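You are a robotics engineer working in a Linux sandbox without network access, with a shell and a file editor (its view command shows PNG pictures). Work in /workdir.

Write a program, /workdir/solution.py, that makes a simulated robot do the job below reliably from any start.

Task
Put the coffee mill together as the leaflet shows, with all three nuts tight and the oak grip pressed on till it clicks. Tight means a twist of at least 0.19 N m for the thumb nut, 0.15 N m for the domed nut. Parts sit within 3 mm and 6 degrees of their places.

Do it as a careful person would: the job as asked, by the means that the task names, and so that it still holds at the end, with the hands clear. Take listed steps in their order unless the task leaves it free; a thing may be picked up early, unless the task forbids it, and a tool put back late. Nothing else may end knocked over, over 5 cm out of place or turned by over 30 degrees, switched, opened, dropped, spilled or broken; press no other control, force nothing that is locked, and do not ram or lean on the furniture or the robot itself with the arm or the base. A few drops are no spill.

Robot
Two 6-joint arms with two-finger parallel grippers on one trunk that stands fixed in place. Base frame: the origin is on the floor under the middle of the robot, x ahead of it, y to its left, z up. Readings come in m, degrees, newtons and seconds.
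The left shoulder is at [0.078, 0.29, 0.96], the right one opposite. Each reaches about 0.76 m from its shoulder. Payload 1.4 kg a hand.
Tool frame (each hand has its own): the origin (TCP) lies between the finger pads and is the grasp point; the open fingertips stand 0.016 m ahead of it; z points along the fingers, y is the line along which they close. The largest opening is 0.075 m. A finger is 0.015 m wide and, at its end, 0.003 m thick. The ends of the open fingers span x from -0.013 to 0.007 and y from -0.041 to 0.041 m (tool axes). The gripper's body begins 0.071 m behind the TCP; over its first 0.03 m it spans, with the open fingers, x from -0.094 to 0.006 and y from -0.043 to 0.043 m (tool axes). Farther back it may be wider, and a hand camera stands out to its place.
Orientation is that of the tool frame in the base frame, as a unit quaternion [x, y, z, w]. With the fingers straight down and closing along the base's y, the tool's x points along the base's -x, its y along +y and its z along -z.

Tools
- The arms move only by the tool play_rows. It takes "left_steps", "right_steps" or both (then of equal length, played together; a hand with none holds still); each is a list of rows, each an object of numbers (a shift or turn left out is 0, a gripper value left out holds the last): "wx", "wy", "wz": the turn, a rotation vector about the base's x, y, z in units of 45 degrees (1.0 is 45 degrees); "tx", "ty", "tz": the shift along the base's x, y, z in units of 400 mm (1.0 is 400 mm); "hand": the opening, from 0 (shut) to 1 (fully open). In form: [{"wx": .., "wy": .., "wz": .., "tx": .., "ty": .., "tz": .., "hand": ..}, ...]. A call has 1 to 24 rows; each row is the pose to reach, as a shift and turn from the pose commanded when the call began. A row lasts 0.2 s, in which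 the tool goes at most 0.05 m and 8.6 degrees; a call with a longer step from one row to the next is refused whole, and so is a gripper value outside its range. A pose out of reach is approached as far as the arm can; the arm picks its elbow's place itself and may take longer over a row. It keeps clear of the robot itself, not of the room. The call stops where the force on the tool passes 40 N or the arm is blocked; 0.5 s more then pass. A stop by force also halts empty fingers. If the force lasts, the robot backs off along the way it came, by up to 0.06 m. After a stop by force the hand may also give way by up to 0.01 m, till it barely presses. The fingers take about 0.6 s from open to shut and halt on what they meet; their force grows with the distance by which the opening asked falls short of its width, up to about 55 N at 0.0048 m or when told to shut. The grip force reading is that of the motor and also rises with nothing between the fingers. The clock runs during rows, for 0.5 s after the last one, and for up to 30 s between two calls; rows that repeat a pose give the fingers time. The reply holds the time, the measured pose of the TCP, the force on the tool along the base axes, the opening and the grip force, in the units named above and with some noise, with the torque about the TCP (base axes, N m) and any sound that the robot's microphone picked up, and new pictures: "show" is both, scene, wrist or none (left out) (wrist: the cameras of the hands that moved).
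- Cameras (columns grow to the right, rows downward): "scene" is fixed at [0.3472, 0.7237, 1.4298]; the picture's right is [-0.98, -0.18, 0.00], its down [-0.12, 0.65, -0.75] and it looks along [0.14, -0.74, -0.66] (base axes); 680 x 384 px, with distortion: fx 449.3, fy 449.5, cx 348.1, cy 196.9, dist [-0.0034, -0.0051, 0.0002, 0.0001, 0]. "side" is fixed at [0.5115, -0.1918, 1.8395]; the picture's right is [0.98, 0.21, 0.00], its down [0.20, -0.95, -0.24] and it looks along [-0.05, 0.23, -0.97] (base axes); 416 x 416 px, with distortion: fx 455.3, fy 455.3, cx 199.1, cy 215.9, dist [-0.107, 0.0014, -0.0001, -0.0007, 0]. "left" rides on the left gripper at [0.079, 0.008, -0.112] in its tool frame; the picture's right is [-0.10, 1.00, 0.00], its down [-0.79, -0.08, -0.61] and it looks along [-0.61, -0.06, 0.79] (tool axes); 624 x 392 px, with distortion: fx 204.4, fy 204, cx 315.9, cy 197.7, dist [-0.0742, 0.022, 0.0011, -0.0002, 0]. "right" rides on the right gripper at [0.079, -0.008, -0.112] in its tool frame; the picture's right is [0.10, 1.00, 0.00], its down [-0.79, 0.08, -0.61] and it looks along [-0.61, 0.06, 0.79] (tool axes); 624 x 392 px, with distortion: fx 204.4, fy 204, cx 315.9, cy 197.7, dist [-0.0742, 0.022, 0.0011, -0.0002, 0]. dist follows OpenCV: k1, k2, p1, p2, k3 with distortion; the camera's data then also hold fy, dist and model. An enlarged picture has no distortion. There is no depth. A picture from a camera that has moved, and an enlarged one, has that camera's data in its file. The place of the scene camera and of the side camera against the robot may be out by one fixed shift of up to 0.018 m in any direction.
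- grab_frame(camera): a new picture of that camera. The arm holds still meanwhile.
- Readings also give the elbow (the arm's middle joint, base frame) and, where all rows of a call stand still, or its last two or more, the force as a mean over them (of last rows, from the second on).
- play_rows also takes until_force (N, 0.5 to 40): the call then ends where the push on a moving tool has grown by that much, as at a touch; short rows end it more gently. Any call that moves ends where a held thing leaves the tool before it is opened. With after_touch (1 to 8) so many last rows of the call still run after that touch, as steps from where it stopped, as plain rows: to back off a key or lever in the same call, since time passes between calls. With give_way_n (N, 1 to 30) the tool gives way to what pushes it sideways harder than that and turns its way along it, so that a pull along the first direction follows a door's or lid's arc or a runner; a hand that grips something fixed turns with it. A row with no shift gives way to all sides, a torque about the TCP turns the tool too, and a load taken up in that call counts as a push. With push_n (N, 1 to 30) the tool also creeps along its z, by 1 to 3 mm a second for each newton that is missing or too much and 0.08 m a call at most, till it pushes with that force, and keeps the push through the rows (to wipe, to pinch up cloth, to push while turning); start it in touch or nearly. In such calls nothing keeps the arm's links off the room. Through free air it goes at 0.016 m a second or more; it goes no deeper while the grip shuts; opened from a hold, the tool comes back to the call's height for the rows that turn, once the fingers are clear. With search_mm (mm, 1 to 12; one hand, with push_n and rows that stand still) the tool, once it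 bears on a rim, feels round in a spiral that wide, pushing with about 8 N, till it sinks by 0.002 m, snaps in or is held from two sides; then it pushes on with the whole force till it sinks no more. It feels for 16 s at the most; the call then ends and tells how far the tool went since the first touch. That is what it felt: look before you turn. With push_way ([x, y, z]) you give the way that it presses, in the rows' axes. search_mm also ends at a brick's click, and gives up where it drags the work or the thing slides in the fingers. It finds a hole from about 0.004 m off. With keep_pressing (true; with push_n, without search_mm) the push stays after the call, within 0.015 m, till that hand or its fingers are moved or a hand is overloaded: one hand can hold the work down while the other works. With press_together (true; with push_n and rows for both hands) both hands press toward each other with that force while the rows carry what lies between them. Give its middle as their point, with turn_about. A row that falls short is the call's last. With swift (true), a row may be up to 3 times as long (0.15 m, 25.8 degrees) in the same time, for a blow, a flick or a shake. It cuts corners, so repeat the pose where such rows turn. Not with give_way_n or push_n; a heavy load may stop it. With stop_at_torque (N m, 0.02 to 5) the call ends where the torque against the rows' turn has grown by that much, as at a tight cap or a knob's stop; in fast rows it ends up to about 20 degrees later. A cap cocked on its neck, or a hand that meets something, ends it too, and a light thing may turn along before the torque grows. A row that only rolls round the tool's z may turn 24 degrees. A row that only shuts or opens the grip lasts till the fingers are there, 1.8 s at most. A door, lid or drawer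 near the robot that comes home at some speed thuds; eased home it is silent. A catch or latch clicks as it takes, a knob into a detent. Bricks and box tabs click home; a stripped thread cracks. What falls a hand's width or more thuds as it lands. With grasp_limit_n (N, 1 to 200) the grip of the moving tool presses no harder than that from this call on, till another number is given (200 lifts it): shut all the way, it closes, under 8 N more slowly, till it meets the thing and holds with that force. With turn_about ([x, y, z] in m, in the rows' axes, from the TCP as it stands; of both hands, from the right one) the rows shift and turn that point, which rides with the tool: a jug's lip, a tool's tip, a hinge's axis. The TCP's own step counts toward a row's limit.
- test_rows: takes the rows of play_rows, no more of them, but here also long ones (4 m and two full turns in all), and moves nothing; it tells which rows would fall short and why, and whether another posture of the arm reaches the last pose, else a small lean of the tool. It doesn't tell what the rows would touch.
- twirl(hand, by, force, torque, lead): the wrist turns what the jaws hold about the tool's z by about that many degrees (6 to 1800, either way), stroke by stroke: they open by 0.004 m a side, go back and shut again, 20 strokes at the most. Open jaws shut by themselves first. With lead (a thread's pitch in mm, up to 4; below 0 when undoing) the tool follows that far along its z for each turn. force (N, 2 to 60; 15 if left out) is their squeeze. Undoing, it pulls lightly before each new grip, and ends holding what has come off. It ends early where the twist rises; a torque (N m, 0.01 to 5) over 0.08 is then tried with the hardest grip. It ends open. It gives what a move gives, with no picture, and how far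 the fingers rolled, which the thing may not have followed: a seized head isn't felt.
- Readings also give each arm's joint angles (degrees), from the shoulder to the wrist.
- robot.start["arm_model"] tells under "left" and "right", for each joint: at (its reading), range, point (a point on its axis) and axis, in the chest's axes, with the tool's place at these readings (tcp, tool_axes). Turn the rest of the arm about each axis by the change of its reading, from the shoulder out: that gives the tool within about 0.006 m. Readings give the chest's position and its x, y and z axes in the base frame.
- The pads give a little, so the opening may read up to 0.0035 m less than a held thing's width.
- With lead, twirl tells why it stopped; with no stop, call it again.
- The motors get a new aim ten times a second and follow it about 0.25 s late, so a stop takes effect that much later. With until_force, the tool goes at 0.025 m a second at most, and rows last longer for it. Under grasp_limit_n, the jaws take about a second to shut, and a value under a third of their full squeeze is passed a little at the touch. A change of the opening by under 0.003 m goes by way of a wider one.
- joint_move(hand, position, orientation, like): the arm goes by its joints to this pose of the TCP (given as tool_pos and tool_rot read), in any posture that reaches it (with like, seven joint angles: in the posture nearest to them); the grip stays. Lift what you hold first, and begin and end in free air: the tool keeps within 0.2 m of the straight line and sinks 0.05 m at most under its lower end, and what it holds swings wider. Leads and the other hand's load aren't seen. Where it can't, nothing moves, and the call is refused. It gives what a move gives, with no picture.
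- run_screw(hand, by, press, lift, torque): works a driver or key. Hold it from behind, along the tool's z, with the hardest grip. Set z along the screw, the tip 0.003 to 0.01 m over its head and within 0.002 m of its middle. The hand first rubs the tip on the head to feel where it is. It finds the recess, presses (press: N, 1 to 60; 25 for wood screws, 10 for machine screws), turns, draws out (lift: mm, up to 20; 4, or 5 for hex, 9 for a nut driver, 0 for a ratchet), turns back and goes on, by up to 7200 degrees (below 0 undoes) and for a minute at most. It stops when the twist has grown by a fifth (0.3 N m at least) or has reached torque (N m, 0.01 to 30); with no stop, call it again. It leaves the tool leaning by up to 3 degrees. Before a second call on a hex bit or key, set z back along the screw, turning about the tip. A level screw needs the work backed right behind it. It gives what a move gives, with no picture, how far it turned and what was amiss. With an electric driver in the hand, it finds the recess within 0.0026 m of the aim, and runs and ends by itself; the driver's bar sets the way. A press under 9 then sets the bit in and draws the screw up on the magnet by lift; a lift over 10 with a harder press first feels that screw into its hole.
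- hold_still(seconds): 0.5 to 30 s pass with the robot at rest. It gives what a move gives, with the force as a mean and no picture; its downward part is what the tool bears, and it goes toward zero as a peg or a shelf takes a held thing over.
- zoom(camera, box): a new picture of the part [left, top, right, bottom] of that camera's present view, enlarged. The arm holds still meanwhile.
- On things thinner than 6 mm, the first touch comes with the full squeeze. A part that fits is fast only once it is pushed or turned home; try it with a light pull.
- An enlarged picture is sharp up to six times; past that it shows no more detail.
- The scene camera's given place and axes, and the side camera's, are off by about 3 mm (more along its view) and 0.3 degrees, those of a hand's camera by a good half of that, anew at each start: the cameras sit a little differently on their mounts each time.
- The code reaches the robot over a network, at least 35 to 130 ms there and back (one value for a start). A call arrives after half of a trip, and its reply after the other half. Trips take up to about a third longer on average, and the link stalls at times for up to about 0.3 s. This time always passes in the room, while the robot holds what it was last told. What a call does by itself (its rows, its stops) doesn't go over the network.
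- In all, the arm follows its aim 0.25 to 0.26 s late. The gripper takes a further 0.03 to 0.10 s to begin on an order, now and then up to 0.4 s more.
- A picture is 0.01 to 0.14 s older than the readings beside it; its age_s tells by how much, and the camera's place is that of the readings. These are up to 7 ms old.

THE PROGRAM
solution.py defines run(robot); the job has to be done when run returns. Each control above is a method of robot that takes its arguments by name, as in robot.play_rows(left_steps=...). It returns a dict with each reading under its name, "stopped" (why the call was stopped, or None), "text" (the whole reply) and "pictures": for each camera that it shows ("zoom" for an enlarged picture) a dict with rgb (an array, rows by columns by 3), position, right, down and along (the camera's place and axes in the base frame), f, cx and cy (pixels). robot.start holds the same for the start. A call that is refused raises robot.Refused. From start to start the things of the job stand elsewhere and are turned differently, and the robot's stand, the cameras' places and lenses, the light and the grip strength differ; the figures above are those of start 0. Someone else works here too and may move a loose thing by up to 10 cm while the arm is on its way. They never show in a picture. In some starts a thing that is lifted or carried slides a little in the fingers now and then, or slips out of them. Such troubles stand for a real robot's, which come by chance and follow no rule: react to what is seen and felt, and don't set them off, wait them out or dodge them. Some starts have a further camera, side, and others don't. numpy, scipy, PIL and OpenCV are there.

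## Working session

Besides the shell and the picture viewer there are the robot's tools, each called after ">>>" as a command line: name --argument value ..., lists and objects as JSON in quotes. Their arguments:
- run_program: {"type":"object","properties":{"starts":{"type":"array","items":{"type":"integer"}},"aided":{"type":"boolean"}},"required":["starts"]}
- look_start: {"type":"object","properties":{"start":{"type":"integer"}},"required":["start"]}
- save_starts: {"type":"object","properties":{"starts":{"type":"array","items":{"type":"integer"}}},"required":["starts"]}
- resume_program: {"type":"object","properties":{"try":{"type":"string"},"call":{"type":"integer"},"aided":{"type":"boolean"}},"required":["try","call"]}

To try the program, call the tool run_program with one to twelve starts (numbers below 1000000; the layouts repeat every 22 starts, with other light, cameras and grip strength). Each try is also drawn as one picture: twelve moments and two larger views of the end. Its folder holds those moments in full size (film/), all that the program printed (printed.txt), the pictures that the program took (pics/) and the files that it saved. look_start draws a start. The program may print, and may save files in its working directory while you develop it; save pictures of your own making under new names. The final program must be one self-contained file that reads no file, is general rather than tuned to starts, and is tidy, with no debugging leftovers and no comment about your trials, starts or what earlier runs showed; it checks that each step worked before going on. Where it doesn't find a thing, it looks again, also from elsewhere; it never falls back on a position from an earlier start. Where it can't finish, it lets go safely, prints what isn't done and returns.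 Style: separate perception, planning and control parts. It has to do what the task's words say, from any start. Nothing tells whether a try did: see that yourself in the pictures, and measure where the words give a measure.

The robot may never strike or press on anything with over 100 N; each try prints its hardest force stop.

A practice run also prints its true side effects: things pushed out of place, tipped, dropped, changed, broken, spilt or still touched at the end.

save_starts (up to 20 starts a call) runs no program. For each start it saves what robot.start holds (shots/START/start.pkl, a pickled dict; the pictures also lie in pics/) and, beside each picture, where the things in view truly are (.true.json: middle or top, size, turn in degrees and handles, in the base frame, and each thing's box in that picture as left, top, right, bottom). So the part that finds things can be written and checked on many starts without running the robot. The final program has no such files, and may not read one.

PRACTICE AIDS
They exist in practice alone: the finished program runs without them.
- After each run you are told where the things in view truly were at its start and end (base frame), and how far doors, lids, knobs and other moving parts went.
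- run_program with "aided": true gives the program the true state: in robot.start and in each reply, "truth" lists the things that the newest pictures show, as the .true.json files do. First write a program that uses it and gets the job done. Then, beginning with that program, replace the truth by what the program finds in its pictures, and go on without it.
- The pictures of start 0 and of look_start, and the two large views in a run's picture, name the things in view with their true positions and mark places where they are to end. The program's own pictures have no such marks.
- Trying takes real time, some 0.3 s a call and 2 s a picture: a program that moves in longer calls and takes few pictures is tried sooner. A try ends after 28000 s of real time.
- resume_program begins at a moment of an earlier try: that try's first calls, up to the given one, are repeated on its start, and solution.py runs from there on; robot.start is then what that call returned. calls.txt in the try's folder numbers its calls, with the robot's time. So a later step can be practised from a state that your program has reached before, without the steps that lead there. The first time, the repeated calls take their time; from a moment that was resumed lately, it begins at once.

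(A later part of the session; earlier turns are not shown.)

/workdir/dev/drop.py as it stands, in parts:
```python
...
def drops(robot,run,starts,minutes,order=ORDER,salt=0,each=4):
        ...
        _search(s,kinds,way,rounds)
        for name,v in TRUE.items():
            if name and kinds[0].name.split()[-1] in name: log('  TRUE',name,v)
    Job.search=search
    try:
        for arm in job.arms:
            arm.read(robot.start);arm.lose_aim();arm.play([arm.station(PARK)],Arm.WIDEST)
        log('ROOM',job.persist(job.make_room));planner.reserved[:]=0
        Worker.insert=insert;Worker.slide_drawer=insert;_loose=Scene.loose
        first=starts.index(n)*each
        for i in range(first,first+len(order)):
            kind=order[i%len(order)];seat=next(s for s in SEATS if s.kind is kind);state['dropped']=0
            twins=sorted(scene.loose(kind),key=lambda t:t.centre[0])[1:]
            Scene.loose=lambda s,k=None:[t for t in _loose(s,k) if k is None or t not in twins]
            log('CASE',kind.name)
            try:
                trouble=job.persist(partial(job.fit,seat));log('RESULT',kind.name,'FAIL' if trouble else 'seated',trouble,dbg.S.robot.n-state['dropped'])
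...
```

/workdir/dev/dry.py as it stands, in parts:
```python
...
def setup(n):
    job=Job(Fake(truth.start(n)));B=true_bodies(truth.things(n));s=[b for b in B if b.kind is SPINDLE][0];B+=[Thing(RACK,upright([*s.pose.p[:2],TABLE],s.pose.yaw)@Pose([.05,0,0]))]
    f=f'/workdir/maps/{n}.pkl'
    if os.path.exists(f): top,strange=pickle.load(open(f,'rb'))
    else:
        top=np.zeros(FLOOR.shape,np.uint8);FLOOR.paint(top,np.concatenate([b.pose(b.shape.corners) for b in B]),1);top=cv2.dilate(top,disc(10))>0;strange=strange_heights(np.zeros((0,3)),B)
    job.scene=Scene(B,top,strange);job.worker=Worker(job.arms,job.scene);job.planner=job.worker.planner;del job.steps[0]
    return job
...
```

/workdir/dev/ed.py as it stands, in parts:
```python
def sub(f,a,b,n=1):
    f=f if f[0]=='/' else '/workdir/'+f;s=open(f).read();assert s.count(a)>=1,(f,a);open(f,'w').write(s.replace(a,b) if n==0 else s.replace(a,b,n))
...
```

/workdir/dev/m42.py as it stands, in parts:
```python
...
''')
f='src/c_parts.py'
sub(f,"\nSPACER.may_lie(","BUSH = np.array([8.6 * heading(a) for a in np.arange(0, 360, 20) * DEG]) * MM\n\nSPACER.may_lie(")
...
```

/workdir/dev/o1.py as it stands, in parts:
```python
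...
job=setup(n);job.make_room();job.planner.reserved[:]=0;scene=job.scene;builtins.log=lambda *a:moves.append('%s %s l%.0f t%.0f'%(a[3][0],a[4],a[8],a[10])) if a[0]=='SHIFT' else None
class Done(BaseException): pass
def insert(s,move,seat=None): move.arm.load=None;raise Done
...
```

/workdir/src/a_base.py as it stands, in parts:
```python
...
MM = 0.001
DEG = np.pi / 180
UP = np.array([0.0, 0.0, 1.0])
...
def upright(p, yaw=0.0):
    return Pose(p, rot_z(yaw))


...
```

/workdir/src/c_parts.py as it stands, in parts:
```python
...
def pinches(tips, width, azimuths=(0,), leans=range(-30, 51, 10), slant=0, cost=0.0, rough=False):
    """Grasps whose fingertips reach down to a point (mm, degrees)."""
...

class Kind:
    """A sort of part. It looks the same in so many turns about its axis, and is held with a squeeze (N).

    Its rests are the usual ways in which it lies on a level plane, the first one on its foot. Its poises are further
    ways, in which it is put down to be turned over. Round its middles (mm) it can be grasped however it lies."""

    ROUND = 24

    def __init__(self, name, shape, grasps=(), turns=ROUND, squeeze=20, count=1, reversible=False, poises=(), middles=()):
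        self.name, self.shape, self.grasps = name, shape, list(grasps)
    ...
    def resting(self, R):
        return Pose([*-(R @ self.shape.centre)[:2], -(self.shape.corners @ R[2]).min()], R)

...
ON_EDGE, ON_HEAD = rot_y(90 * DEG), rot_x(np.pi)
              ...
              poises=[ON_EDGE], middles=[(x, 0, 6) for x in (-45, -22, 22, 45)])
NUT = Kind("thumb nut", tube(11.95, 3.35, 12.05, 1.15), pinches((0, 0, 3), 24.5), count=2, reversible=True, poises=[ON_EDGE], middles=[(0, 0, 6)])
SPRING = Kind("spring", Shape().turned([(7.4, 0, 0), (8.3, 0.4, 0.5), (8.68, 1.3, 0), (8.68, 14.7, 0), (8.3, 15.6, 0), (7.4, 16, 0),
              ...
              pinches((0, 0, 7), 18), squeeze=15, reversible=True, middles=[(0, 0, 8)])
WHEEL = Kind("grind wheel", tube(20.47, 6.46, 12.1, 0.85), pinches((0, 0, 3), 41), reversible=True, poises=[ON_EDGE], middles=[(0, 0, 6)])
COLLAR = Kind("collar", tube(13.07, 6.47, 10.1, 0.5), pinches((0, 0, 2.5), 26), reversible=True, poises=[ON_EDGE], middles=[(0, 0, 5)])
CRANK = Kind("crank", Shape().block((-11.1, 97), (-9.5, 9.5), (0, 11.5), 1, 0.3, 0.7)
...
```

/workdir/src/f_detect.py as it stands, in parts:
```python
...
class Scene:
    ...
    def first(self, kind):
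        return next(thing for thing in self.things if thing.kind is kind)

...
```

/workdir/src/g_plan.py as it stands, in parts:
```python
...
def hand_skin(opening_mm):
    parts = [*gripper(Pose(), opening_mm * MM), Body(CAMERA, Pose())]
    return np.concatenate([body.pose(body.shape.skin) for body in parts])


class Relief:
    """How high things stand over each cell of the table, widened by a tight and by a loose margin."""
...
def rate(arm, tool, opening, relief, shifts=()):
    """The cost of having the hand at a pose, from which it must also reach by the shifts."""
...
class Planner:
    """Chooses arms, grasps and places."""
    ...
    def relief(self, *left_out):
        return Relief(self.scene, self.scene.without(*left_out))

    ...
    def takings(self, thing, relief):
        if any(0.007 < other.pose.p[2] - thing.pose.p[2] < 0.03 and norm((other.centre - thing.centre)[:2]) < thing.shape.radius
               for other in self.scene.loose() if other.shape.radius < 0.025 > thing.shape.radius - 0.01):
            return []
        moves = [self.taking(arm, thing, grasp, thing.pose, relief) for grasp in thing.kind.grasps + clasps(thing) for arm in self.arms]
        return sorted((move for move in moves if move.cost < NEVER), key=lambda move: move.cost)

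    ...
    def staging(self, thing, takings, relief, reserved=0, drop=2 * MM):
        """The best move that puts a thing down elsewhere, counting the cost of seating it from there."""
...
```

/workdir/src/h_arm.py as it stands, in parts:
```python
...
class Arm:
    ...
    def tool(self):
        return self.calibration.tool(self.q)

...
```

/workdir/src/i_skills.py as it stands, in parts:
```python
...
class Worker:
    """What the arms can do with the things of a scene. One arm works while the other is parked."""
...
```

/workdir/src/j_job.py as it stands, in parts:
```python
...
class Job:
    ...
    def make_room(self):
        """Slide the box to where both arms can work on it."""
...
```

```bash
cd /workdir; cat > dev/o2.py <<'EOF'
from dry import *
builtins.log=lambda *a:None
job=setup(13);job.make_room();job.planner.reserved[:]=0;scene=job.scene;pl=job.planner
thing=scene.first(WHEEL);relief=pl.relief(thing)
for yaw in range(0,360,45):
    thing.pose=upright([.55,.33,TABLE],yaw*DEG)@WHEEL.resting(ON_EDGE)
    T=pl.takings(thing,relief)
    print(yaw,[(m.arm.side[0],round(m.cost,1),round(m.grasp.width/MM),round(np.arccos(-m.grasp.tool.R[2,2])/DEG)) for m in T if not m.grasp.rough],len(T))
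    t=time.process_time();m=pl.staging(thing,T,relief);print('   ',m.cost,m.arm and (m.end.tilt/DEG,m.end.p,m.grasp.width),time.process_time()-t)
EOF
dev/py o2.py; sed -n 110,194p src/a_base.py
```

```text
0 [] 24
    2.3564945058095135 (90.00000000000001, array([0.36, 0.51, 0.76]), np.float64(0.012100000000000022)) 11.142398273000001
45 [] 24
    2.2732818325260675 (90.00000000000001, array([0.35, 0.52, 0.76]), np.float64(0.012100000000000123)) 11.231533451
90 [] 24
    2.286741447874171 (90.0, array([0.35, 0.52, 0.76]), np.float64(0.012100000000000022)) 10.177658244999996
135 [] 18
    2.5706567507167923 (90.00000000000001, array([0.35, 0.52, 0.76]), np.float64(0.012100000000000083)) 6.313437121999996
180 [] 24
    2.3564945058095135 (90.00000000000001, array([0.36, 0.51, 0.76]), np.float64(0.012100000000000022)) 11.253213963
225 [] 24
    2.2732818325260675 (90.00000000000001, array([0.35, 0.52, 0.76]), np.float64(0.012100000000000123)) 11.499299180000008
270 [] 24
    2.286741447874171 (90.0, array([0.35, 0.52, 0.76]), np.float64(0.012100000000000022)) 11.701657558000008
315 [] 18
    2.570656750716804 (90.00000000000001, array([0.35, 0.52, 0.76]), np.float64(0.012100000000000083)) 6.916673519
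        return float(np.arctan2(self.R[1, 0] - self.R[0, 1], self.R[0, 0] + self.R[1, 1]))

    @property
    def tilt(self):
        return float(np.arccos(np.clip(self.R[2, 2], -1, 1)))


def upright(p, yaw=0.0):
    return Pose(p, rot_z(yaw))


def tool_turn(azimuth, lean=0.0):
    """Fingers down, their tips leaning towards the azimuth, closing level and across it."""
    return rot_z(azimuth) @ rot_y(np.pi - lean)


class Kinematics:
    """One arm. Joints: azimuth, shoulder, elbow, wrist pitch, wrist swing, roll (radians)."""

    SHOULDER, UPPER, WRIST = 0.02, 0.264, 0.074
    FORE = np.array([-0.06, 0.0, 0.245])
    TOOL = np.array([0.044, 0.0, 0.1662])

    def __init__(self, side, start):
        model = start["arm_model"][side]
        self.side = side
        self.sign = -1.0 if side == "left" else 1.0
        self.base = np.array([*model["point"][0][:2], round(start["chest position"][2], 3)])
        ends = np.array([self.from_reading(q) for q in np.array(model["range"]).T])
        self.low, self.high = ends.min(0), ends.max(0)

    def from_reading(self, q):
        s = self.sign
        return np.array([s * q[0], q[1], q[3], q[4], s * (q[5] - 90), s * q[6]]) * DEG

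    def chain(self, q):
        """The tool's pose, and a point on each joint's axis with its direction."""
        turn = rot_z(q[0])
        shoulder = self.base + turn[:, 0] * self.SHOULDER
        elbow = shoulder + turn @ rot_y(q[1])[:, 2] * self.UPPER
        pitch = elbow + turn @ rot_y(q[1] + q[2]) @ self.FORE
        link = turn @ rot_y(q[1] + q[2] + q[3])
        wrist = pitch + link[:, 2] * self.WRIST
        R = link @ rot_x(q[4]) @ rot_z(q[5])
        points = np.array([self.base, shoulder, elbow, pitch, wrist, wrist])
        axes = np.array([UP, turn[:, 1], turn[:, 1], turn[:, 1], link[:, 0], R[:, 2]])
        return Pose(wrist + R @ self.TOOL, R), points, axes

    def forward(self, q):
        return self.chain(q)[0]

    def jacobian(self, q):
        pose, points, axes = self.chain(q)
        return np.hstack([np.cross(axes, pose.p - points), axes]).T

    def inverse(self, pose):
        """Joint angles with the elbow up, or None where the arm is too short."""
        wrist = pose.p - pose.R @ self.TOOL - self.base
        azimuth = np.arctan2(wrist[1], wrist[0])
        M = rot_z(-azimuth) @ pose.R
        swing = -np.arcsin(np.clip(M[1, 2], -1, 1))
        pitch = np.arctan2(M[0, 2], M[2, 2]) % (2 * np.pi)
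        roll = np.arctan2(M[1, 0], M[1, 1])
        out = np.hypot(wrist[0], wrist[1]) - self.SHOULDER - self.WRIST * np.sin(pitch)
        up = wrist[2] - self.WRIST * np.cos(pitch)
        fore = np.hypot(self.FORE[0], self.FORE[2])
        cos = (out ** 2 + up ** 2 - self.UPPER ** 2 - fore ** 2) / (2 * self.UPPER * fore)
        if abs(cos) > 1:
            return None
        bend = np.arccos(cos)
        shoulder = np.arctan2(out, up) - np.arctan2(fore * np.sin(bend), self.UPPER + fore * cos)
        elbow = bend - np.arctan2(self.FORE[0], self.FORE[2])
        return np.array([azimuth, shoulder, elbow, pitch - shoulder - elbow, swing, roll])

    def joints(self, reply):
        """Joint angles, refined by the finer readings of the tool and the elbow."""
        q = self.from_reading(reply[self.side + "_joint angles"])
        tool = Pose(reply[self.side + "_tool_pos"], Rotation.from_quat(reply[self.side + "_tool_rot"]).as_matrix())
        pose, points, axes = self.chain(q)
        J = self.jacobian(q)
        elbow = np.cross(axes, points[2] - points).T * [1, 1, 0, 0, 0, 0]
        A = np.vstack([J[:3] / 1e-4, J[3:] / 1e-3, elbow / 1.5e-4, np.eye(6) / 6e-4])
        gap = pose.step_to(tool)
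        b = np.r_[gap[:3] / 1e-4, gap[3:] / 1e-3, (reply[self.side + "_elbow"] - points[2]) / 1.5e-4, np.zeros(6)]
        return q + np.linalg.lstsq(A, b, rcond=None)[0]
```

```bash
cd /workdir; cat > dev/o2.py <<'EOF'
from dry import *
builtins.log=lambda *a:None
job=setup(13);scene=job.scene;pl=job.planner;relief=Relief(scene,[])
for lean in range(-70,71,10):
    tool=pinches((0,0,3),41,leans=[lean])[0].tool
    print(lean,'low %.0f'%(tool(hand_skin(53))[:,2].min()/MM),'at15: %.0f'%(pinches((0,0,15),41,leans=[lean])[0].tool(hand_skin(53))[:,2].min()/MM), [ '%.1f'%rate(job.arms[0],upright([x,.29,TABLE],az*DEG)@pinches((0,0,15),41,leans=[lean])[0].tool,.053,relief,[.03*UP]) for x in(.35,.45,.55) for az in (0,45,90,135,180)])
EOF
dev/py o2.py; sed -n '/^def gripper/,/^CHEST/p;/^CAMERA/p;/^HOUSING/p' src/b_shapes.py
```

```text
-70 low -53 at15: -41 ['inf', 'inf', 'inf', 'inf', 'inf', 'inf', 'inf', 'inf', 'inf', 'inf', 'inf', 'inf', 'inf', 'inf', 'inf']
-60 low -34 at15: -22 ['inf', 'inf', 'inf', 'inf', 'inf', 'inf', 'inf', 'inf', 'inf', 'inf', 'inf', 'inf', 'inf', 'inf', 'inf']
-50 low -14 at15: -2 ['inf', 'inf', 'inf', 'inf', 'inf', 'inf', 'inf', 'inf', 'inf', 'inf', 'inf', 'inf', 'inf', 'inf', 'inf']
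-40 low 2 at15: 14 ['inf', '0.0', '0.0', '0.4', 'inf', 'inf', 'inf', 'inf', 'inf', 'inf', 'inf', 'inf', 'inf', 'inf', 'inf']
-30 low 3 at15: 15 ['0.0', '0.0', '0.1', 'inf', 'inf', 'inf', 'inf', '0.1', 'inf', 'inf', 'inf', 'inf', 'inf', 'inf', 'inf']
-20 low 3 at15: 15 ['0.0', '0.0', '0.1', 'inf', 'inf', 'inf', '0.0', '0.1', 'inf', 'inf', 'inf', 'inf', 'inf', 'inf', 'inf']
-10 low 3 at15: 15 ['0.0', '0.0', '0.1', 'inf', 'inf', '0.0', '0.0', '0.1', 'inf', 'inf', 'inf', 'inf', 'inf', 'inf', 'inf']
0 low 3 at15: 15 ['0.0', '0.0', '0.1', 'inf', 'inf', '0.0', '0.0', '0.1', 'inf', 'inf', 'inf', '1.5', '0.9', 'inf', 'inf']
10 low 3 at15: 15 ['0.0', '0.0', '0.1', 'inf', 'inf', '0.0', '0.0', '0.1', 'inf', 'inf', '0.0', '0.0', '0.1', 'inf', 'inf']
20 low 3 at15: 15 ['0.0', '0.0', '0.1', 'inf', 'inf', '0.0', '0.0', '0.1', 'inf', 'inf', '0.0', '0.0', '0.1', 'inf', 'inf']
30 low 3 at15: 15 ['0.0', '0.0', '0.2', 'inf', 'inf', '0.0', '0.0', '0.1', 'inf', 'inf', '0.0', '0.0', '0.1', 'inf', 'inf']
40 low 3 at15: 15 ['0.8', '0.0', '0.3', 'inf', 'inf', '0.0', '0.0', '0.2', 'inf', 'inf', '0.0', '0.0', '0.2', 'inf', 'inf']
50 low 3 at15: 15 ['inf', '0.0', 'inf', 'inf', 'inf', '0.0', '0.0', '0.5', 'inf', 'inf', '0.0', '0.0', 'inf', 'inf', 'inf']
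60 low -21 at15: -9 ['inf', 'inf', 'inf', 'inf', 'inf', 'inf', 'inf', 'inf', 'inf', 'inf', 'inf', 'inf', 'inf', 'inf', 'inf']
70 low -48 at15: -36 ['inf', 'inf', 'inf', 'inf', 'inf', 'inf', 'inf', 'inf', 'inf', 'inf', 'inf', 'inf', 'inf', 'inf', 'inf']
CAMERA = Shape().block((68, 104), (-22, 22), (-140, -104)).block((-16, 68), (-12, 12), (-140, -118))
def gripper(tool, opening):
    return [Body(PALM, tool)] + [Body(shape, tool @ Pose([0, sign * opening / 2, 0])) for sign, shape in FINGERS.items()]
```

```bash
cd /workdir/dev; cat > m43.py <<'EOF'
from ed import *
f='src/c_parts.py'
sub(f,'''class Kind:
''','''def flat_pinches(low, width):
    """Grasps across a disc; the last one serves to lay it flat when it stands on its edge."""
    return pinches((0, 0, low), width) + pinches((0, 0, low), width, leans=[-40], rough=True)


class Kind:
''')
sub(f,'pinches((0, 0, 3), 24.5), count=2, reversible=True, poises=[ON_EDGE], middles=[(0, 0, 6)])','flat_pinches(3, 24.5), count=2, reversible=True, poises=[ON_EDGE], middles=[(0, 0, 6)])')
sub(f,'pinches((0, 0, 3), 41)','flat_pinches(3, 41)')
sub(f,'pinches((0, 0, 2.5), 26)','flat_pinches(2.5, 26)')
sub('dev/o1.py',"class Done(","_later=Planner.later;Planner.later=lambda s,t,c:s.relief(t) if c else _later(s,t,c)\nclass Done(")
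sub('dev/drop.py',"Worker.insert=insert;","_later=Planner.later;Planner.later=lambda s,t,c:s.relief(t) if c else _later(s,t,c)\n        Worker.insert=insert;")
EOF
python m43.py; cd ..; (timeout 400 dev/py o1.py 1 nut wheel collar crank > /tmp/a.txt 2>&1 & timeout 400 dev/py o1.py 13 wheel collar crank hopper > /tmp/b.txt 2>&1; wait); cat /tmp/a.txt /tmp/b.txt | cut -c1-230
```

```text
crank 165 [0.59 0.03] ok ['l  l20 t90', 'r  l60 t0'] cpu 4
crank 167 [0.54 0.12] ok ['l  l50 t90', 'l  l0 t90'] cpu 5
crank 90 [0.35 0.05] ok ['r  l50 t90', 'r  l60 t0'] cpu 2
thumb nut 90 [0.55 0.29] ok ['l  l10 t90'] cpu 31
grind wheel 90 [0.5  0.22] ok ['l  l5 t90'] cpu 11
collar 90 [ 0.5  -0.03] ok ['r  l35 t90', 'l  l50 t0'] cpu 35
domed nut 90 [0.54 0.38] ok [] cpu 0
domed nut 180 [ 0.37 -0.15] ok ['l  l40 t90'] cpu 9
crank 165 [0.28 0.14] ok ['r  l20 t90', 'l  l60 t0'] cpu 3
crank 167 [0.34 0.08] ok ['r  l50 t90', 'l  l60 t0'] cpu 3
crank 90 [0.28 0.1 ] ok ['r  l40 t90'] cpu 1
hopper 180 [0.48 0.35] ok ['l  l50 t84'] cpu 3
hopper 71 [0.31 0.38] ok [] cpu 0
hopper 109 [0.48 0.35] ok ['l  l44 t84'] cpu 2
grind wheel 90 [0.39 0.3 ] ok ['l  l35 t90'] cpu 9
collar 90 [ 0.43 -0.06] ok ['l  l50 t0'] cpu 21
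```

>>> run_program --starts '[45,46,47,49,50,52,56,57,59,62,64,65]' --aided true

```text
start 45: the program ran to its end; ended at 1868 s after 1296 calls; force stops 0; side effects: mill bridge was dropped, not set down; mill burr was dropped, not set down; mill hopper was dropped, not set down; picture: runs/038_start45/film.png
truly, at the start (base frame, m): mill box middle [0.545, 0.177, 0.816], turned 95.0 degrees; grounds drawer middle [0.364, 0.328, 0.763], turned -96.0 degrees; ring burr middle [0.625, 0.383, 0.75], turned 53.0 degrees; burr spindle middle [0.557, -0.035, 0.82], turned -90.0 degrees; copper hopper middle [0.545, 0.493, 0.76], turned 82.0 degrees; iron bridge middle [0.437, -0.099, 0.748], turned 164.0 degrees; coil spring middle [0.387, 0.066, 0.748], turned 21.0 degrees; grind wheel middle [0.454, 0.034, 0.746], turned 109.0 degrees; nylon collar middle [0.616, -0.133, 0.745], turned -7.0 degrees; iron crank middle [0.317, -0.038, 0.757], turned -77.0 degrees; long brass spacer middle [0.444, -0.031, 0.761], turned -116.0 degrees; long brass spacer middle [0.418, -0.171, 0.761], turned -166.0 degrees; domed nut middle [0.414, 0.122, 0.751], turned -86.0 degrees; oak grip middle [0.486, 0.314, 0.758], turned -7.0 degrees; thumb nut middle [0.655, 0.01, 0.746], turned 113.0 degrees; thumb nut middle [0.497, -0.16, 0.746], turned 103.0 degrees
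truly, at the end (base frame, m): mill box middle [0.349, 0.151, 0.816], turned 97.0 degrees; grounds drawer middle [0.364, 0.328, 0.763], turned -96.0 degrees; ring burr middle [0.486, 0.322, 0.75], turned 30.0 degrees; burr spindle middle [0.376, 0.547, 0.75], turned -70.0 degrees; copper hopper middle [0.534, 0.226, 0.76], turned -125.0 degrees; iron bridge middle [0.355, -0.008, 0.806], turned 127.0 degrees; coil spring middle [0.373, 0.481, 0.748], turned -161.0 degrees; grind wheel middle [0.454, 0.048, 0.746], turned 108.0 degrees; nylon collar middle [0.616, -0.133, 0.745], turned -7.0 degrees; iron crank middle [0.319, -0.035, 0.757], turned -80.0 degrees; long brass spacer middle [0.459, 0.006, 0.747], turned 172.0 degrees; long brass spacer middle [0.384, -0.024, 0.747], turned 157.0 degrees; domed nut middle [0.47, 0.127, 0.751], turned 50.0 degrees; oak grip middle [0.405, 0.42, 0.758], turned 15.0 degrees; thumb nut middle [0.655, 0.01, 0.746], turned 113.0 degrees; thumb nut middle [0.389, 0.038, 0.746], turned 148.0 degrees

start 46: the program ran to its end; ended at 1706 s after 1289 calls; force stops 0; side effects: none; picture: runs/038_start46/film.png
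truly, at the start (base frame, m): mill box middle [0.488, 0.045, 0.816], turned 11.0 degrees; grounds drawer middle [0.372, 0.254, 0.763], turned -114.0 degrees; ring burr middle [0.608, 0.208, 0.75], turned -26.0 degrees; burr spindle middle [0.516, -0.135, 0.82], turned -82.0 degrees; copper hopper middle [0.582, 0.372, 0.76], turned 131.0 degrees; iron bridge middle [0.704, -0.171, 0.748], turned -98.0 degrees; coil spring middle [0.319, 0.125, 0.748], turned 36.0 degrees; grind wheel middle [0.435, -0.193, 0.746], turned -73.0 degrees; nylon collar middle [0.367, -0.141, 0.745], turned -56.0 degrees; iron crank middle [0.332, -0.016, 0.757], turned 0.0 degrees; long brass spacer middle [0.697, 0.005, 0.761], turned 121.0 degrees; long brass spacer middle [0.356, -0.114, 0.761], turned -162.0 degrees; domed nut middle [0.348, -0.061, 0.751], turned -23.0 degrees; oak grip middle [0.494, 0.209, 0.758], turned -57.0 degrees; thumb nut middle [0.372, -0.227, 0.746], turned 133.0 degrees; thumb nut middle [0.438, -0.114, 0.746], turned 89.0 degrees
truly, at the end (base frame, m): mill box middle [0.36, 0.122, 0.816], turned 26.0 degrees; grounds drawer middle [0.594, 0.02, 0.763], turned -60.0 degrees; ring burr middle [0.608, 0.208, 0.75], turned -26.0 degrees; burr spindle middle [0.48, -0.038, 0.812], turned -74.0 degrees; copper hopper middle [0.374, 0.549, 0.76], turned -89.0 degrees; iron bridge middle [0.439, -0.008, 0.748], turned -150.0 degrees; coil spring middle [0.625, 0.067, 0.753], turned 65.0 degrees; grind wheel middle [0.435, -0.193, 0.746], turned -73.0 degrees; nylon collar middle [0.367, -0.141, 0.745], turned -56.0 degrees; iron crank middle [0.463, 0.275, 0.757], turned 0.0 degrees; long brass spacer middle [0.697, 0.005, 0.761], turned 121.0 degrees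; long brass spacer middle [0.353, 0.017, 0.755], turned -158.0 degrees; domed nut middle [0.348, -0.061, 0.751], turned -23.0 degrees; oak grip middle [0.276, 0.548, 0.753], turned 51.0 degrees; thumb nut middle [0.387, -0.092, 0.746], turned 122.0 degrees; thumb nut middle [0.438, -0.114, 0.746], turned 89.0 degrees

start 47: the program ran to its end; ended at 1747 s after 1077 calls; force stops 0; side effects: none; picture: runs/038_start47/film.png
truly, at the start (base frame, m): mill box middle [0.386, 0.197, 0.816], turned -50.0 degrees; grounds drawer middle [0.222, 0.277, 0.763], turned -42.0 degrees; ring burr middle [0.456, 0.366, 0.75], turned -115.0 degrees; burr spindle middle [0.594, 0.206, 0.82], turned -49.0 degrees; copper hopper middle [0.326, 0.496, 0.76], turned -123.0 degrees; iron bridge middle [0.782, 0.161, 0.748], turned 42.0 degrees; coil spring middle [0.356, 0.364, 0.748], turned -61.0 degrees; grind wheel middle [0.43, 0.019, 0.746], turned -128.0 degrees; nylon collar middle [0.568, -0.064, 0.745], turned -171.0 degrees; iron crank middle [0.514, -0.024, 0.757], turned 27.0 degrees; long brass spacer middle [0.569, 0.074, 0.761], turned 174.0 degrees; long brass spacer middle [0.633, 0.106, 0.761], turned -109.0 degrees; domed nut middle [0.264, 0.07, 0.751], turned -67.0 degrees; oak grip middle [0.517, 0.125, 0.758], turned 27.0 degrees; thumb nut middle [0.461, 0.105, 0.746], turned 27.0 degrees; thumb nut middle [0.586, 0.294, 0.746], turned 67.0 degrees
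truly, at the end (base frame, m): mill box middle [0.395, 0.231, 0.816], turned -52.0 degrees; grounds drawer middle [0.447, 0.514, 0.763], turned 29.0 degrees; ring burr middle [0.515, 0.369, 0.75], turned 77.0 degrees; burr spindle middle [0.213, 0.533, 0.75], turned -36.0 degrees; copper hopper middle [0.287, 0.451, 0.76], turned -77.0 degrees; iron bridge middle [0.306, 0.097, 0.748], turned -60.0 degrees; coil spring middle [0.369, 0.375, 0.748], turned -57.0 degrees; grind wheel middle [0.404, -0.001, 0.746], turned -119.0 degrees; nylon collar middle [0.368, 0.096, 0.745], turned 107.0 degrees; iron crank middle [0.483, 0.11, 0.757], turned -124.0 degrees; long brass spacer middle [0.569, 0.074, 0.761], turned 174.0 degrees; long brass spacer middle [0.338, 0.132, 0.761], turned -45.0 degrees; domed nut middle [0.386, 0.049, 0.751], turned -118.0 degrees; oak grip middle [0.424, 0.426, 0.761], turned 68.0 degrees; thumb nut middle [0.383, 0.229, 0.829], turned -25.0 degrees; thumb nut middle [0.586, 0.294, 0.746], turned 67.0 degrees

start 49: the program ran to its end; ended at 1683 s after 1063 calls; force stops 1, the hardest at 40 N; side effects: none; picture: runs/038_start49/film.png
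truly, at the start (base frame, m): mill box middle [0.479, 0.268, 0.816], turned 136.0 degrees; grounds drawer middle [0.235, 0.313, 0.763], turned -50.0 degrees; ring burr middle [0.201, 0.135, 0.75], turned -157.0 degrees; burr spindle middle [0.592, 0.158, 0.82], turned -53.0 degrees; copper hopper middle [0.284, 0.488, 0.76], turned -44.0 degrees; iron bridge middle [0.714, -0.045, 0.748], turned 77.0 degrees; coil spring middle [0.463, 0.121, 0.748], turned 150.0 degrees; grind wheel middle [0.32, 0.223, 0.746], turned 99.0 degrees; nylon collar middle [0.745, 0.235, 0.745], turned 51.0 degrees; iron crank middle [0.388, 0.411, 0.757], turned 60.0 degrees; long brass spacer middle [0.706, 0.185, 0.761], turned -137.0 degrees; long brass spacer middle [0.388, 0.004, 0.761], turned 52.0 degrees; domed nut middle [0.526, 0.005, 0.751], turned 176.0 degrees; oak grip middle [0.406, 0.178, 0.758], turned 125.0 degrees; thumb nut middle [0.445, -0.076, 0.746], turned -22.0 degrees; thumb nut middle [0.489, -0.047, 0.746], turned 162.0 degrees
truly, at the end (base frame, m): mill box middle [0.364, 0.212, 0.816], turned 122.0 degrees; grounds drawer middle [0.558, 0.024, 0.763], turned -119.0 degrees; ring burr middle [0.201, 0.135, 0.75], turned -157.0 degrees; burr spindle middle [0.563, 0.14, 0.75], turned -146.0 degrees; copper hopper middle [0.277, 0.455, 0.76], turned -40.0 degrees; iron bridge middle [0.664, -0.047, 0.748], turned 38.0 degrees; coil spring middle [0.437, 0.31, 0.748], turned -148.0 degrees; grind wheel middle [0.404, 0.087, 0.746], turned 113.0 degrees; nylon collar middle [0.53, 0.25, 0.745], turned 145.0 degrees; iron crank middle [0.384, 0.388, 0.757], turned -151.0 degrees; long brass spacer middle [0.706, 0.185, 0.761], turned -137.0 degrees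; long brass spacer middle [0.388, 0.004, 0.761], turned 52.0 degrees; domed nut middle [0.467, 0.255, 0.751], turned -103.0 degrees; oak grip middle [0.339, 0.056, 0.758], turned 106.0 degrees; thumb nut middle [0.49, 0.122, 0.746], turned 15.0 degrees; thumb nut middle [0.49, -0.047, 0.746], turned 162.0 degrees

start 50: the program ran to its end; ended at 1469 s after 967 calls; force stops 0; side effects: press nut1 was pushed out of place; mill hopper was dropped, not set down; mill spindle was dropped, not set down; mill dial was dropped, not set down; mill dome was dropped, not set down; mill drawer was dropped, not set down; picture: runs/038_start50/film.png
truly, at the start (base frame, m): mill box middle [0.494, 0.085, 0.816], turned -41.0 degrees; grounds drawer middle [0.276, 0.138, 0.763], turned -21.0 degrees; ring burr middle [0.496, 0.265, 0.75], turned -124.0 degrees; burr spindle middle [0.629, 0.007, 0.82], turned -23.0 degrees; copper hopper middle [0.375, 0.296, 0.76], turned -138.0 degrees; iron bridge middle [0.589, -0.207, 0.748], turned 31.0 degrees; coil spring middle [0.594, -0.096, 0.748], turned 79.0 degrees; grind wheel middle [0.503, -0.121, 0.746], turned -144.0 degrees; nylon collar middle [0.703, 0.078, 0.745], turned 115.0 degrees; iron crank middle [0.371, -0.068, 0.757], turned 166.0 degrees; long brass spacer middle [0.423, -0.001, 0.761], turned -173.0 degrees; long brass spacer middle [0.391, 0.037, 0.761], turned 168.0 degrees; domed nut middle [0.655, 0.17, 0.751], turned -17.0 degrees; oak grip middle [0.44, 0.208, 0.758], turned -24.0 degrees; thumb nut middle [0.294, -0.023, 0.746], turned -47.0 degrees; thumb nut middle [0.335, 0.017, 0.746], turned 4.0 degrees
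truly, at the end (base frame, m): mill box middle [0.402, 0.206, 0.816], turned -56.0 degrees; grounds drawer middle [0.453, 0.433, 0.763], turned 0.0 degrees; ring burr middle [0.482, 0.305, 0.75], turned -149.0 degrees; burr spindle middle [0.257, 0.37, 0.75], turned -46.0 degrees; copper hopper middle [0.34, 0.403, 0.76], turned 146.0 degrees; iron bridge middle [0.563, 0.244, 0.748], turned -90.0 degrees; coil spring middle [0.414, 0.069, 0.748], turned 93.0 degrees; grind wheel middle [0.498, 0.034, 0.746], turned -99.0 degrees; nylon collar middle [0.361, 0.061, 0.745], turned 115.0 degrees; iron crank middle [0.385, -0.033, 0.757], turned -85.0 degrees; long brass spacer middle [0.423, -0.001, 0.761], turned -173.0 degrees; long brass spacer middle [0.32, 0.051, 0.761], turned 165.0 degrees; domed nut middle [0.482, 0.099, 0.751], turned 5.0 degrees; oak grip middle [0.289, 0.064, 0.758], turned -175.0 degrees; thumb nut middle [0.287, 0.019, 0.746], turned -46.0 degrees; thumb nut middle [0.335, 0.017, 0.746], turned 4.0 degrees

start 52: the program ran to its end; ended at 1564 s after 1096 calls; force stops 0; side effects: mill spindle on the floor; mill drawer is still touched; mill dial was dropped, not set down; mill spindle was dropped, not set down; picture: runs/038_start52/film.png
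truly, at the start (base frame, m): mill box middle [0.507, 0.06, 0.816], turned -90.0 degrees; grounds drawer middle [0.396, 0.28, 0.763], turned -100.0 degrees; ring burr middle [0.475, -0.071, 0.75], turned -79.0 degrees; burr spindle middle [0.569, -0.09, 0.82], turned -90.0 degrees; copper hopper middle [0.561, 0.359, 0.76], turned 31.0 degrees; iron bridge middle [0.338, -0.044, 0.748], turned -127.0 degrees; coil spring middle [0.552, 0.191, 0.748], turned 174.0 degrees; grind wheel middle [0.731, -0.2, 0.746], turned 15.0 degrees; nylon collar middle [0.684, -0.047, 0.745], turned 89.0 degrees; iron crank middle [0.32, 0.086, 0.757], turned -154.0 degrees; long brass spacer middle [0.524, -0.127, 0.761], turned 103.0 degrees; long brass spacer middle [0.277, -0.262, 0.761], turned -68.0 degrees; domed nut middle [0.661, -0.127, 0.751], turned -179.0 degrees; oak grip middle [0.632, -0.017, 0.758], turned -113.0 degrees; thumb nut middle [0.484, -0.193, 0.746], turned -170.0 degrees; thumb nut middle [0.351, -0.2, 0.746], turned -82.0 degrees
truly, at the end (base frame, m): mill box middle [0.508, 0.06, 0.816], turned -90.0 degrees; grounds drawer middle [0.348, 0.149, 0.787], turned -30.0 degrees; ring burr middle [0.475, -0.071, 0.75], turned -79.0 degrees; burr spindle middle [0.694, -0.826, 0.01], turned -131.0 degrees; copper hopper middle [0.401, 0.419, 0.76], turned -162.0 degrees; iron bridge middle [0.339, -0.088, 0.748], turned -120.0 degrees; coil spring middle [0.552, 0.191, 0.748], turned 174.0 degrees; grind wheel middle [0.677, -0.057, 0.746], turned 41.0 degrees; nylon collar middle [0.715, 0.019, 0.745], turned 28.0 degrees; iron crank middle [0.32, 0.087, 0.757], turned -155.0 degrees; long brass spacer middle [0.524, -0.127, 0.761], turned 103.0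 degrees; long brass spacer middle [0.277, -0.262, 0.761], turned -68.0 degrees; domed nut middle [0.658, -0.128, 0.751], turned 179.0 degrees; oak grip middle [0.632, -0.017, 0.758], turned -113.0 degrees; thumb nut middle [0.484, -0.193, 0.746], turned -170.0 degrees; thumb nut middle [0.323, 0.018, 0.746], turned -61.0 degrees

start 56: the program ran to its end; ended at 1537 s after 1268 calls; force stops 0; side effects: mill spring on the floor; picture: runs/038_start56/film.png
truly, at the start (base frame, m): mill box middle [0.457, 0.166, 0.816], turned 138.0 degrees; grounds drawer middle [0.256, 0.111, 0.763], turned -44.0 degrees; ring burr middle [0.567, 0.264, 0.75], turned 36.0 degrees; burr spindle middle [0.607, 0.056, 0.82], turned -45.0 degrees; copper hopper middle [0.231, 0.295, 0.76], turned -159.0 degrees; iron bridge middle [0.578, -0.049, 0.748], turned -71.0 degrees; coil spring middle [0.39, 0.025, 0.748], turned 18.0 degrees; grind wheel middle [0.534, -0.235, 0.746], turned 39.0 degrees; nylon collar middle [0.726, 0.111, 0.745], turned 20.0 degrees; iron crank middle [0.349, -0.006, 0.757], turned 122.0 degrees; long brass spacer middle [0.653, 0.177, 0.761], turned -108.0 degrees; long brass spacer middle [0.751, 0.054, 0.761], turned -161.0 degrees; domed nut middle [0.564, 0.108, 0.751], turned 56.0 degrees; oak grip middle [0.426, 0.387, 0.758], turned 96.0 degrees; thumb nut middle [0.449, 0.016, 0.746], turned -155.0 degrees; thumb nut middle [0.525, -0.108, 0.746], turned -162.0 degrees
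truly, at the end (base frame, m): mill box middle [0.398, 0.156, 0.816], turned -162.0 degrees; grounds drawer middle [0.316, 0.403, 0.763], turned -60.0 degrees; ring burr middle [0.567, 0.264, 0.75], turned 36.0 degrees; burr spindle middle [0.787, -0.222, 0.75], turned -18.0 degrees; copper hopper middle [0.231, 0.295, 0.76], turned -159.0 degrees; iron bridge middle [0.578, -0.049, 0.748], turned -71.0 degrees; coil spring middle [0.99, -0.53, 0.009], turned -144.0 degrees; grind wheel middle [0.534, -0.235, 0.746], turned 39.0 degrees; nylon collar middle [0.687, 0.135, 0.745], turned 22.0 degrees; iron crank middle [0.379, 0.052, 0.757], turned -166.0 degrees; long brass spacer middle [0.653, 0.177, 0.761], turned -108.0 degrees; long brass spacer middle [0.751, 0.054, 0.761], turned -161.0 degrees; domed nut middle [0.564, 0.108, 0.751], turned 56.0 degrees; oak grip middle [0.426, 0.387, 0.758], turned 96.0 degrees; thumb nut middle [0.412, 0.308, 0.746], turned -126.0 degrees; thumb nut middle [0.525, -0.108, 0.746], turned -162.0 degrees

start 57: the program ran to its end; ended at 1434 s after 979 calls; force stops 2, the hardest at 41 N; side effects: mill burr was dropped, not set down; mill spindle was dropped, not set down; mill drawer was dropped, not set down; mill hopper was dropped, not set down; mill dome was dropped, not set down; picture: runs/038_start57/film.png
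truly, at the start (base frame, m): mill box middle [0.422, 0.17, 0.816], turned -44.0 degrees; grounds drawer middle [0.252, 0.25, 0.763], turned -47.0 degrees; ring burr middle [0.515, 0.26, 0.75], turned 50.0 degrees; burr spindle middle [0.596, 0.076, 0.82], turned -49.0 degrees; copper hopper middle [0.334, 0.391, 0.76], turned -59.0 degrees; iron bridge middle [0.553, -0.061, 0.748], turned -61.0 degrees; coil spring middle [0.395, 0.026, 0.748], turned 142.0 degrees; grind wheel middle [0.505, 0.062, 0.746], turned 125.0 degrees; nylon collar middle [0.439, -0.056, 0.745], turned 42.0 degrees; iron crank middle [0.291, 0.034, 0.757], turned 141.0 degrees; long brass spacer middle [0.636, 0.16, 0.761], turned -34.0 degrees; long brass spacer middle [0.709, 0.091, 0.761], turned -3.0 degrees; domed nut middle [0.519, -0.127, 0.751], turned -20.0 degrees; oak grip middle [0.444, 0.008, 0.758], turned -45.0 degrees; thumb nut middle [0.383, -0.097, 0.746], turned 131.0 degrees; thumb nut middle [0.574, 0.136, 0.746], turned -70.0 degrees
truly, at the end (base frame, m): mill box middle [0.334, 0.053, 0.816], turned -29.0 degrees; grounds drawer middle [0.306, 0.226, 0.763], turned 30.0 degrees; ring burr middle [0.416, 0.352, 0.75], turned 31.0 degrees; burr spindle middle [0.268, 0.481, 0.75], turned 20.0 degrees; copper hopper middle [0.353, 0.434, 0.76], turned -75.0 degrees; iron bridge middle [0.498, 0.097, 0.748], turned -90.0 degrees; coil spring middle [0.549, 0.24, 0.749], turned -59.0 degrees; grind wheel middle [0.45, 0.179, 0.746], turned -135.0 degrees; nylon collar middle [0.403, 0.194, 0.745], turned -10.0 degrees; iron crank middle [0.355, 0.514, 0.757], turned 30.0 degrees; long brass spacer middle [0.428, 0.044, 0.755], turned -69.0 degrees; long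 brass spacer middle [0.709, 0.091, 0.761], turned -3.0 degrees; domed nut middle [0.418, 0.29, 0.751], turned 0.0 degrees; oak grip middle [0.468, 0.258, 0.758], turned -1.0 degrees; thumb nut middle [0.34, 0.013, 0.834], turned 150.0 degrees; thumb nut middle [0.574, 0.136, 0.746], turned -70.0 degrees

start 59: the program ran to its end; ended at 1562 s after 1038 calls; force stops 0; side effects: mill spindle is still touched; mill bridge was dropped, not set down; mill crank was dropped, not set down; mill dome was dropped, not set down; mill drawer was dropped, not set down; picture: runs/038_start59/film.png
truly, at the start (base frame, m): mill box middle [0.507, 0.06, 0.816], turned -90.0 degrees; grounds drawer middle [0.391, 0.271, 0.763], turned -105.0 degrees; ring burr middle [0.667, 0.181, 0.75], turned -56.0 degrees; burr spindle middle [0.597, -0.086, 0.82], turned -67.0 degrees; copper hopper middle [0.553, 0.266, 0.76], turned -38.0 degrees; iron bridge middle [0.5, -0.093, 0.748], turned -60.0 degrees; coil spring middle [0.431, 0.163, 0.748], turned 172.0 degrees; grind wheel middle [0.402, -0.099, 0.746], turned 5.0 degrees; nylon collar middle [0.326, -0.037, 0.745], turned -57.0 degrees; iron crank middle [0.296, -0.153, 0.757], turned -92.0 degrees; long brass spacer middle [0.598, -0.175, 0.761], turned -28.0 degrees; long brass spacer middle [0.356, -0.206, 0.761], turned -63.0 degrees; domed nut middle [0.406, -0.159, 0.751], turned -108.0 degrees; oak grip middle [0.617, 0.071, 0.758], turned -116.0 degrees; thumb nut middle [0.377, -0.035, 0.746], turned -84.0 degrees; thumb nut middle [0.307, 0.062, 0.746], turned -164.0 degrees
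truly, at the end (base frame, m): mill box middle [0.401, 0.17, 0.816], turned -116.0 degrees; grounds drawer middle [0.386, 0.416, 0.763], turned -150.0 degrees; ring burr middle [0.514, 0.368, 0.75], turned -1.0 degrees; burr spindle middle [0.582, -0.092, 0.837], turned -61.0 degrees; copper hopper middle [0.517, 0.272, 0.76], turned -24.0 degrees; iron bridge middle [0.338, 0.035, 0.806], turned -60.0 degrees; coil spring middle [0.322, 0.561, 0.748], turned 104.0 degrees; grind wheel middle [0.418, 0.014, 0.746], turned 9.0 degrees; nylon collar middle [0.324, -0.051, 0.745], turned -57.0 degrees; iron crank middle [0.512, -0.036, 0.757], turned -27.0 degrees; long brass spacer middle [0.596, -0.176, 0.761], turned -26.0 degrees; long brass spacer middle [0.341, -0.002, 0.761], turned -39.0 degrees; domed nut middle [0.371, 0.048, 0.751], turned -44.0 degrees; oak grip middle [0.436, 0.304, 0.758], turned -169.0 degrees; thumb nut middle [0.376, -0.033, 0.746], turned -85.0 degrees; thumb nut middle [0.375, 0.142, 0.834], turned -95.0 degrees

start 62: the program ran to its end; ended at 1704 s after 1216 calls; force stops 0; side effects: mill hopper is still touched; picture: runs/038_start62/film.png
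truly, at the start (base frame, m): mill box middle [0.562, 0.074, 0.816], turned -100.0 degrees; grounds drawer middle [0.459, 0.273, 0.763], turned -108.0 degrees; ring burr middle [0.677, 0.235, 0.75], turned 146.0 degrees; burr spindle middle [0.58, -0.062, 0.82], turned -91.0 degrees; copper hopper middle [0.619, 0.375, 0.76], turned -41.0 degrees; iron bridge middle [0.48, -0.173, 0.748], turned 81.0 degrees; coil spring middle [0.41, -0.16, 0.748], turned -132.0 degrees; grind wheel middle [0.347, -0.137, 0.746], turned 160.0 degrees; nylon collar middle [0.391, -0.029, 0.745], turned -92.0 degrees; iron crank middle [0.35, -0.031, 0.757], turned -89.0 degrees; long brass spacer middle [0.339, -0.219, 0.761], turned -103.0 degrees; long brass spacer middle [0.7, 0.083, 0.761], turned -17.0 degrees; domed nut middle [0.408, -0.216, 0.751], turned 32.0 degrees; oak grip middle [0.438, 0.063, 0.758], turned 159.0 degrees; thumb nut middle [0.719, 0.006, 0.746], turned -68.0 degrees; thumb nut middle [0.331, 0.167, 0.746], turned 54.0 degrees
truly, at the end (base frame, m):

start 64: the program ran to its end; ended at 1035 s after 699 calls; force stops 0; side effects: mill spindle was dropped, not set down; mill burr was dropped, not set down; mill crank was dropped, not set down; mill dial was dropped, not set down; mill dome was dropped, not set down; mill drawer was dropped, not set down; picture: runs/038_start64/film.png
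truly, at the start (base frame, m): mill box middle [0.423, 0.115, 0.816], turned 133.0 degrees; grounds drawer middle [0.219, 0.134, 0.763], turned -50.0 degrees; ring burr middle [0.291, 0.419, 0.75], turned -33.0 degrees; burr spindle middle [0.65, 0.047, 0.82], turned -60.0 degrees; copper hopper middle [0.398, 0.303, 0.76], turned 36.0 degrees; iron bridge middle [0.589, -0.122, 0.748], turned 6.0 degrees; coil spring middle [0.473, -0.04, 0.748], turned 107.0 degrees; grind wheel middle [0.436, -0.14, 0.746], turned -122.0 degrees; nylon collar middle [0.579, 0.134, 0.745], turned -78.0 degrees; iron crank middle [0.529, 0.002, 0.757], turned -72.0 degrees; long brass spacer middle [0.416, -0.066, 0.761], turned -115.0 degrees; long brass spacer middle [0.478, -0.165, 0.761], turned -149.0 degrees; domed nut middle [0.5, -0.214, 0.751], turned 127.0 degrees; oak grip middle [0.499, 0.245, 0.758], turned 123.0 degrees; thumb nut middle [0.287, 0.056, 0.746], turned 80.0 degrees; thumb nut middle [0.342, -0.07, 0.746], turned -106.0 degrees
truly, at the end (base frame, m): mill box middle [0.275, 0.089, 0.816], turned 179.0 degrees; grounds drawer middle [0.264, 0.304, 0.763], turned -180.0 degrees; ring burr middle [0.367, 0.479, 0.75], turned 30.0 degrees; burr spindle middle [0.317, 0.415, 0.75], turned -152.0 degrees; copper hopper middle [0.381, 0.29, 0.76], turned -9.0 degrees; iron bridge middle [0.416, 0.003, 0.748], turned 30.0 degrees; coil spring middle [0.382, 0.178, 0.748], turned 172.0 degrees; grind wheel middle [0.418, 0.079, 0.746], turned -147.0 degrees; nylon collar middle [0.415, 0.193, 0.745], turned -87.0 degrees; iron crank middle [0.489, 0.29, 0.757], turned -180.0 degrees; long brass spacer middle [0.427, 0.146, 0.761], turned -120.0 degrees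; long brass spacer middle [0.478, -0.165, 0.761], turned -149.0 degrees; domed nut middle [0.476, 0.115, 0.751], turned 150.0 degrees; oak grip middle [0.446, 0.225, 0.758], turned 109.0 degrees; thumb nut middle [0.398, 0.402, 0.746], turned 140.0 degrees; thumb nut middle [0.462, 0.177, 0.746], turned -53.0 degrees

start 65: the program ran to its end; ended at 1643 s after 1118 calls; force stops 0; side effects: mill spindle on the floor; mill burr was dropped, not set down; mill dial was dropped, not set down; mill bridge was dropped, not set down; mill spindle was dropped, not set down; picture: runs/038_start65/film.png
truly, at the start (base frame, m): mill box middle [0.542, -0.187, 0.816], turned -46.0 degrees; grounds drawer middle [0.309, -0.05, 0.763], turned -80.0 degrees; ring burr middle [0.559, -0.017, 0.75], turned -37.0 degrees; burr spindle middle [0.527, -0.374, 0.82], turned -93.0 degrees; copper hopper middle [0.463, 0.13, 0.76], turned 18.0 degrees; iron bridge middle [0.357, -0.412, 0.748], turned 54.0 degrees; coil spring middle [0.246, -0.334, 0.748], turned -146.0 degrees; grind wheel middle [0.452, -0.456, 0.746], turned -26.0 degrees; nylon collar middle [0.399, -0.251, 0.745], turned 99.0 degrees; iron crank middle [0.309, -0.172, 0.757], turned 177.0 degrees; long brass spacer middle [0.385, -0.324, 0.761], turned -73.0 degrees; long brass spacer middle [0.366, -0.256, 0.761], turned 42.0 degrees; domed nut middle [0.713, -0.417, 0.751], turned 110.0 degrees; oak grip middle [0.594, -0.384, 0.758], turned 68.0 degrees; thumb nut middle [0.271, -0.287, 0.746], turned 138.0 degrees; thumb nut middle [0.229, -0.225, 0.746], turned -142.0 degrees
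truly, at the end (base frame, m): mill box middle [0.281, 0.027, 0.816], turned 0.0 degrees; grounds drawer middle [0.343, -0.143, 0.763], turned -84.0 degrees; ring burr middle [0.391, 0.206, 0.75], turned -29.0 degrees; burr spindle middle [-0.275, -0.673, 0.01], turned -66.0 degrees; copper hopper middle [0.489, 0.127, 0.76], turned -65.0 degrees; iron bridge middle [0.431, 0.287, 0.748], turned 180.0 degrees; coil spring middle [0.345, 0.147, 0.748], turned -132.0 degrees; grind wheel middle [0.452, -0.045, 0.746], turned -59.0 degrees; nylon collar middle [0.436, -0.286, 0.745], turned 72.0 degrees; iron crank middle [0.413, 0.349, 0.749], turned -17.0 degrees; long brass spacer middle [0.385, -0.324, 0.761], turned -73.0 degrees; long brass spacer middle [0.405, -0.032, 0.761], turned 56.0 degrees; domed nut middle [0.705, -0.416, 0.751], turned 109.0 degrees; oak grip middle [0.452, 0.018, 0.758], turned 123.0 degrees; thumb nut middle [0.271, -0.287, 0.746], turned 138.0 degrees; thumb nut middle [0.402, 0.08, 0.746], turned 92.0 degrees
```

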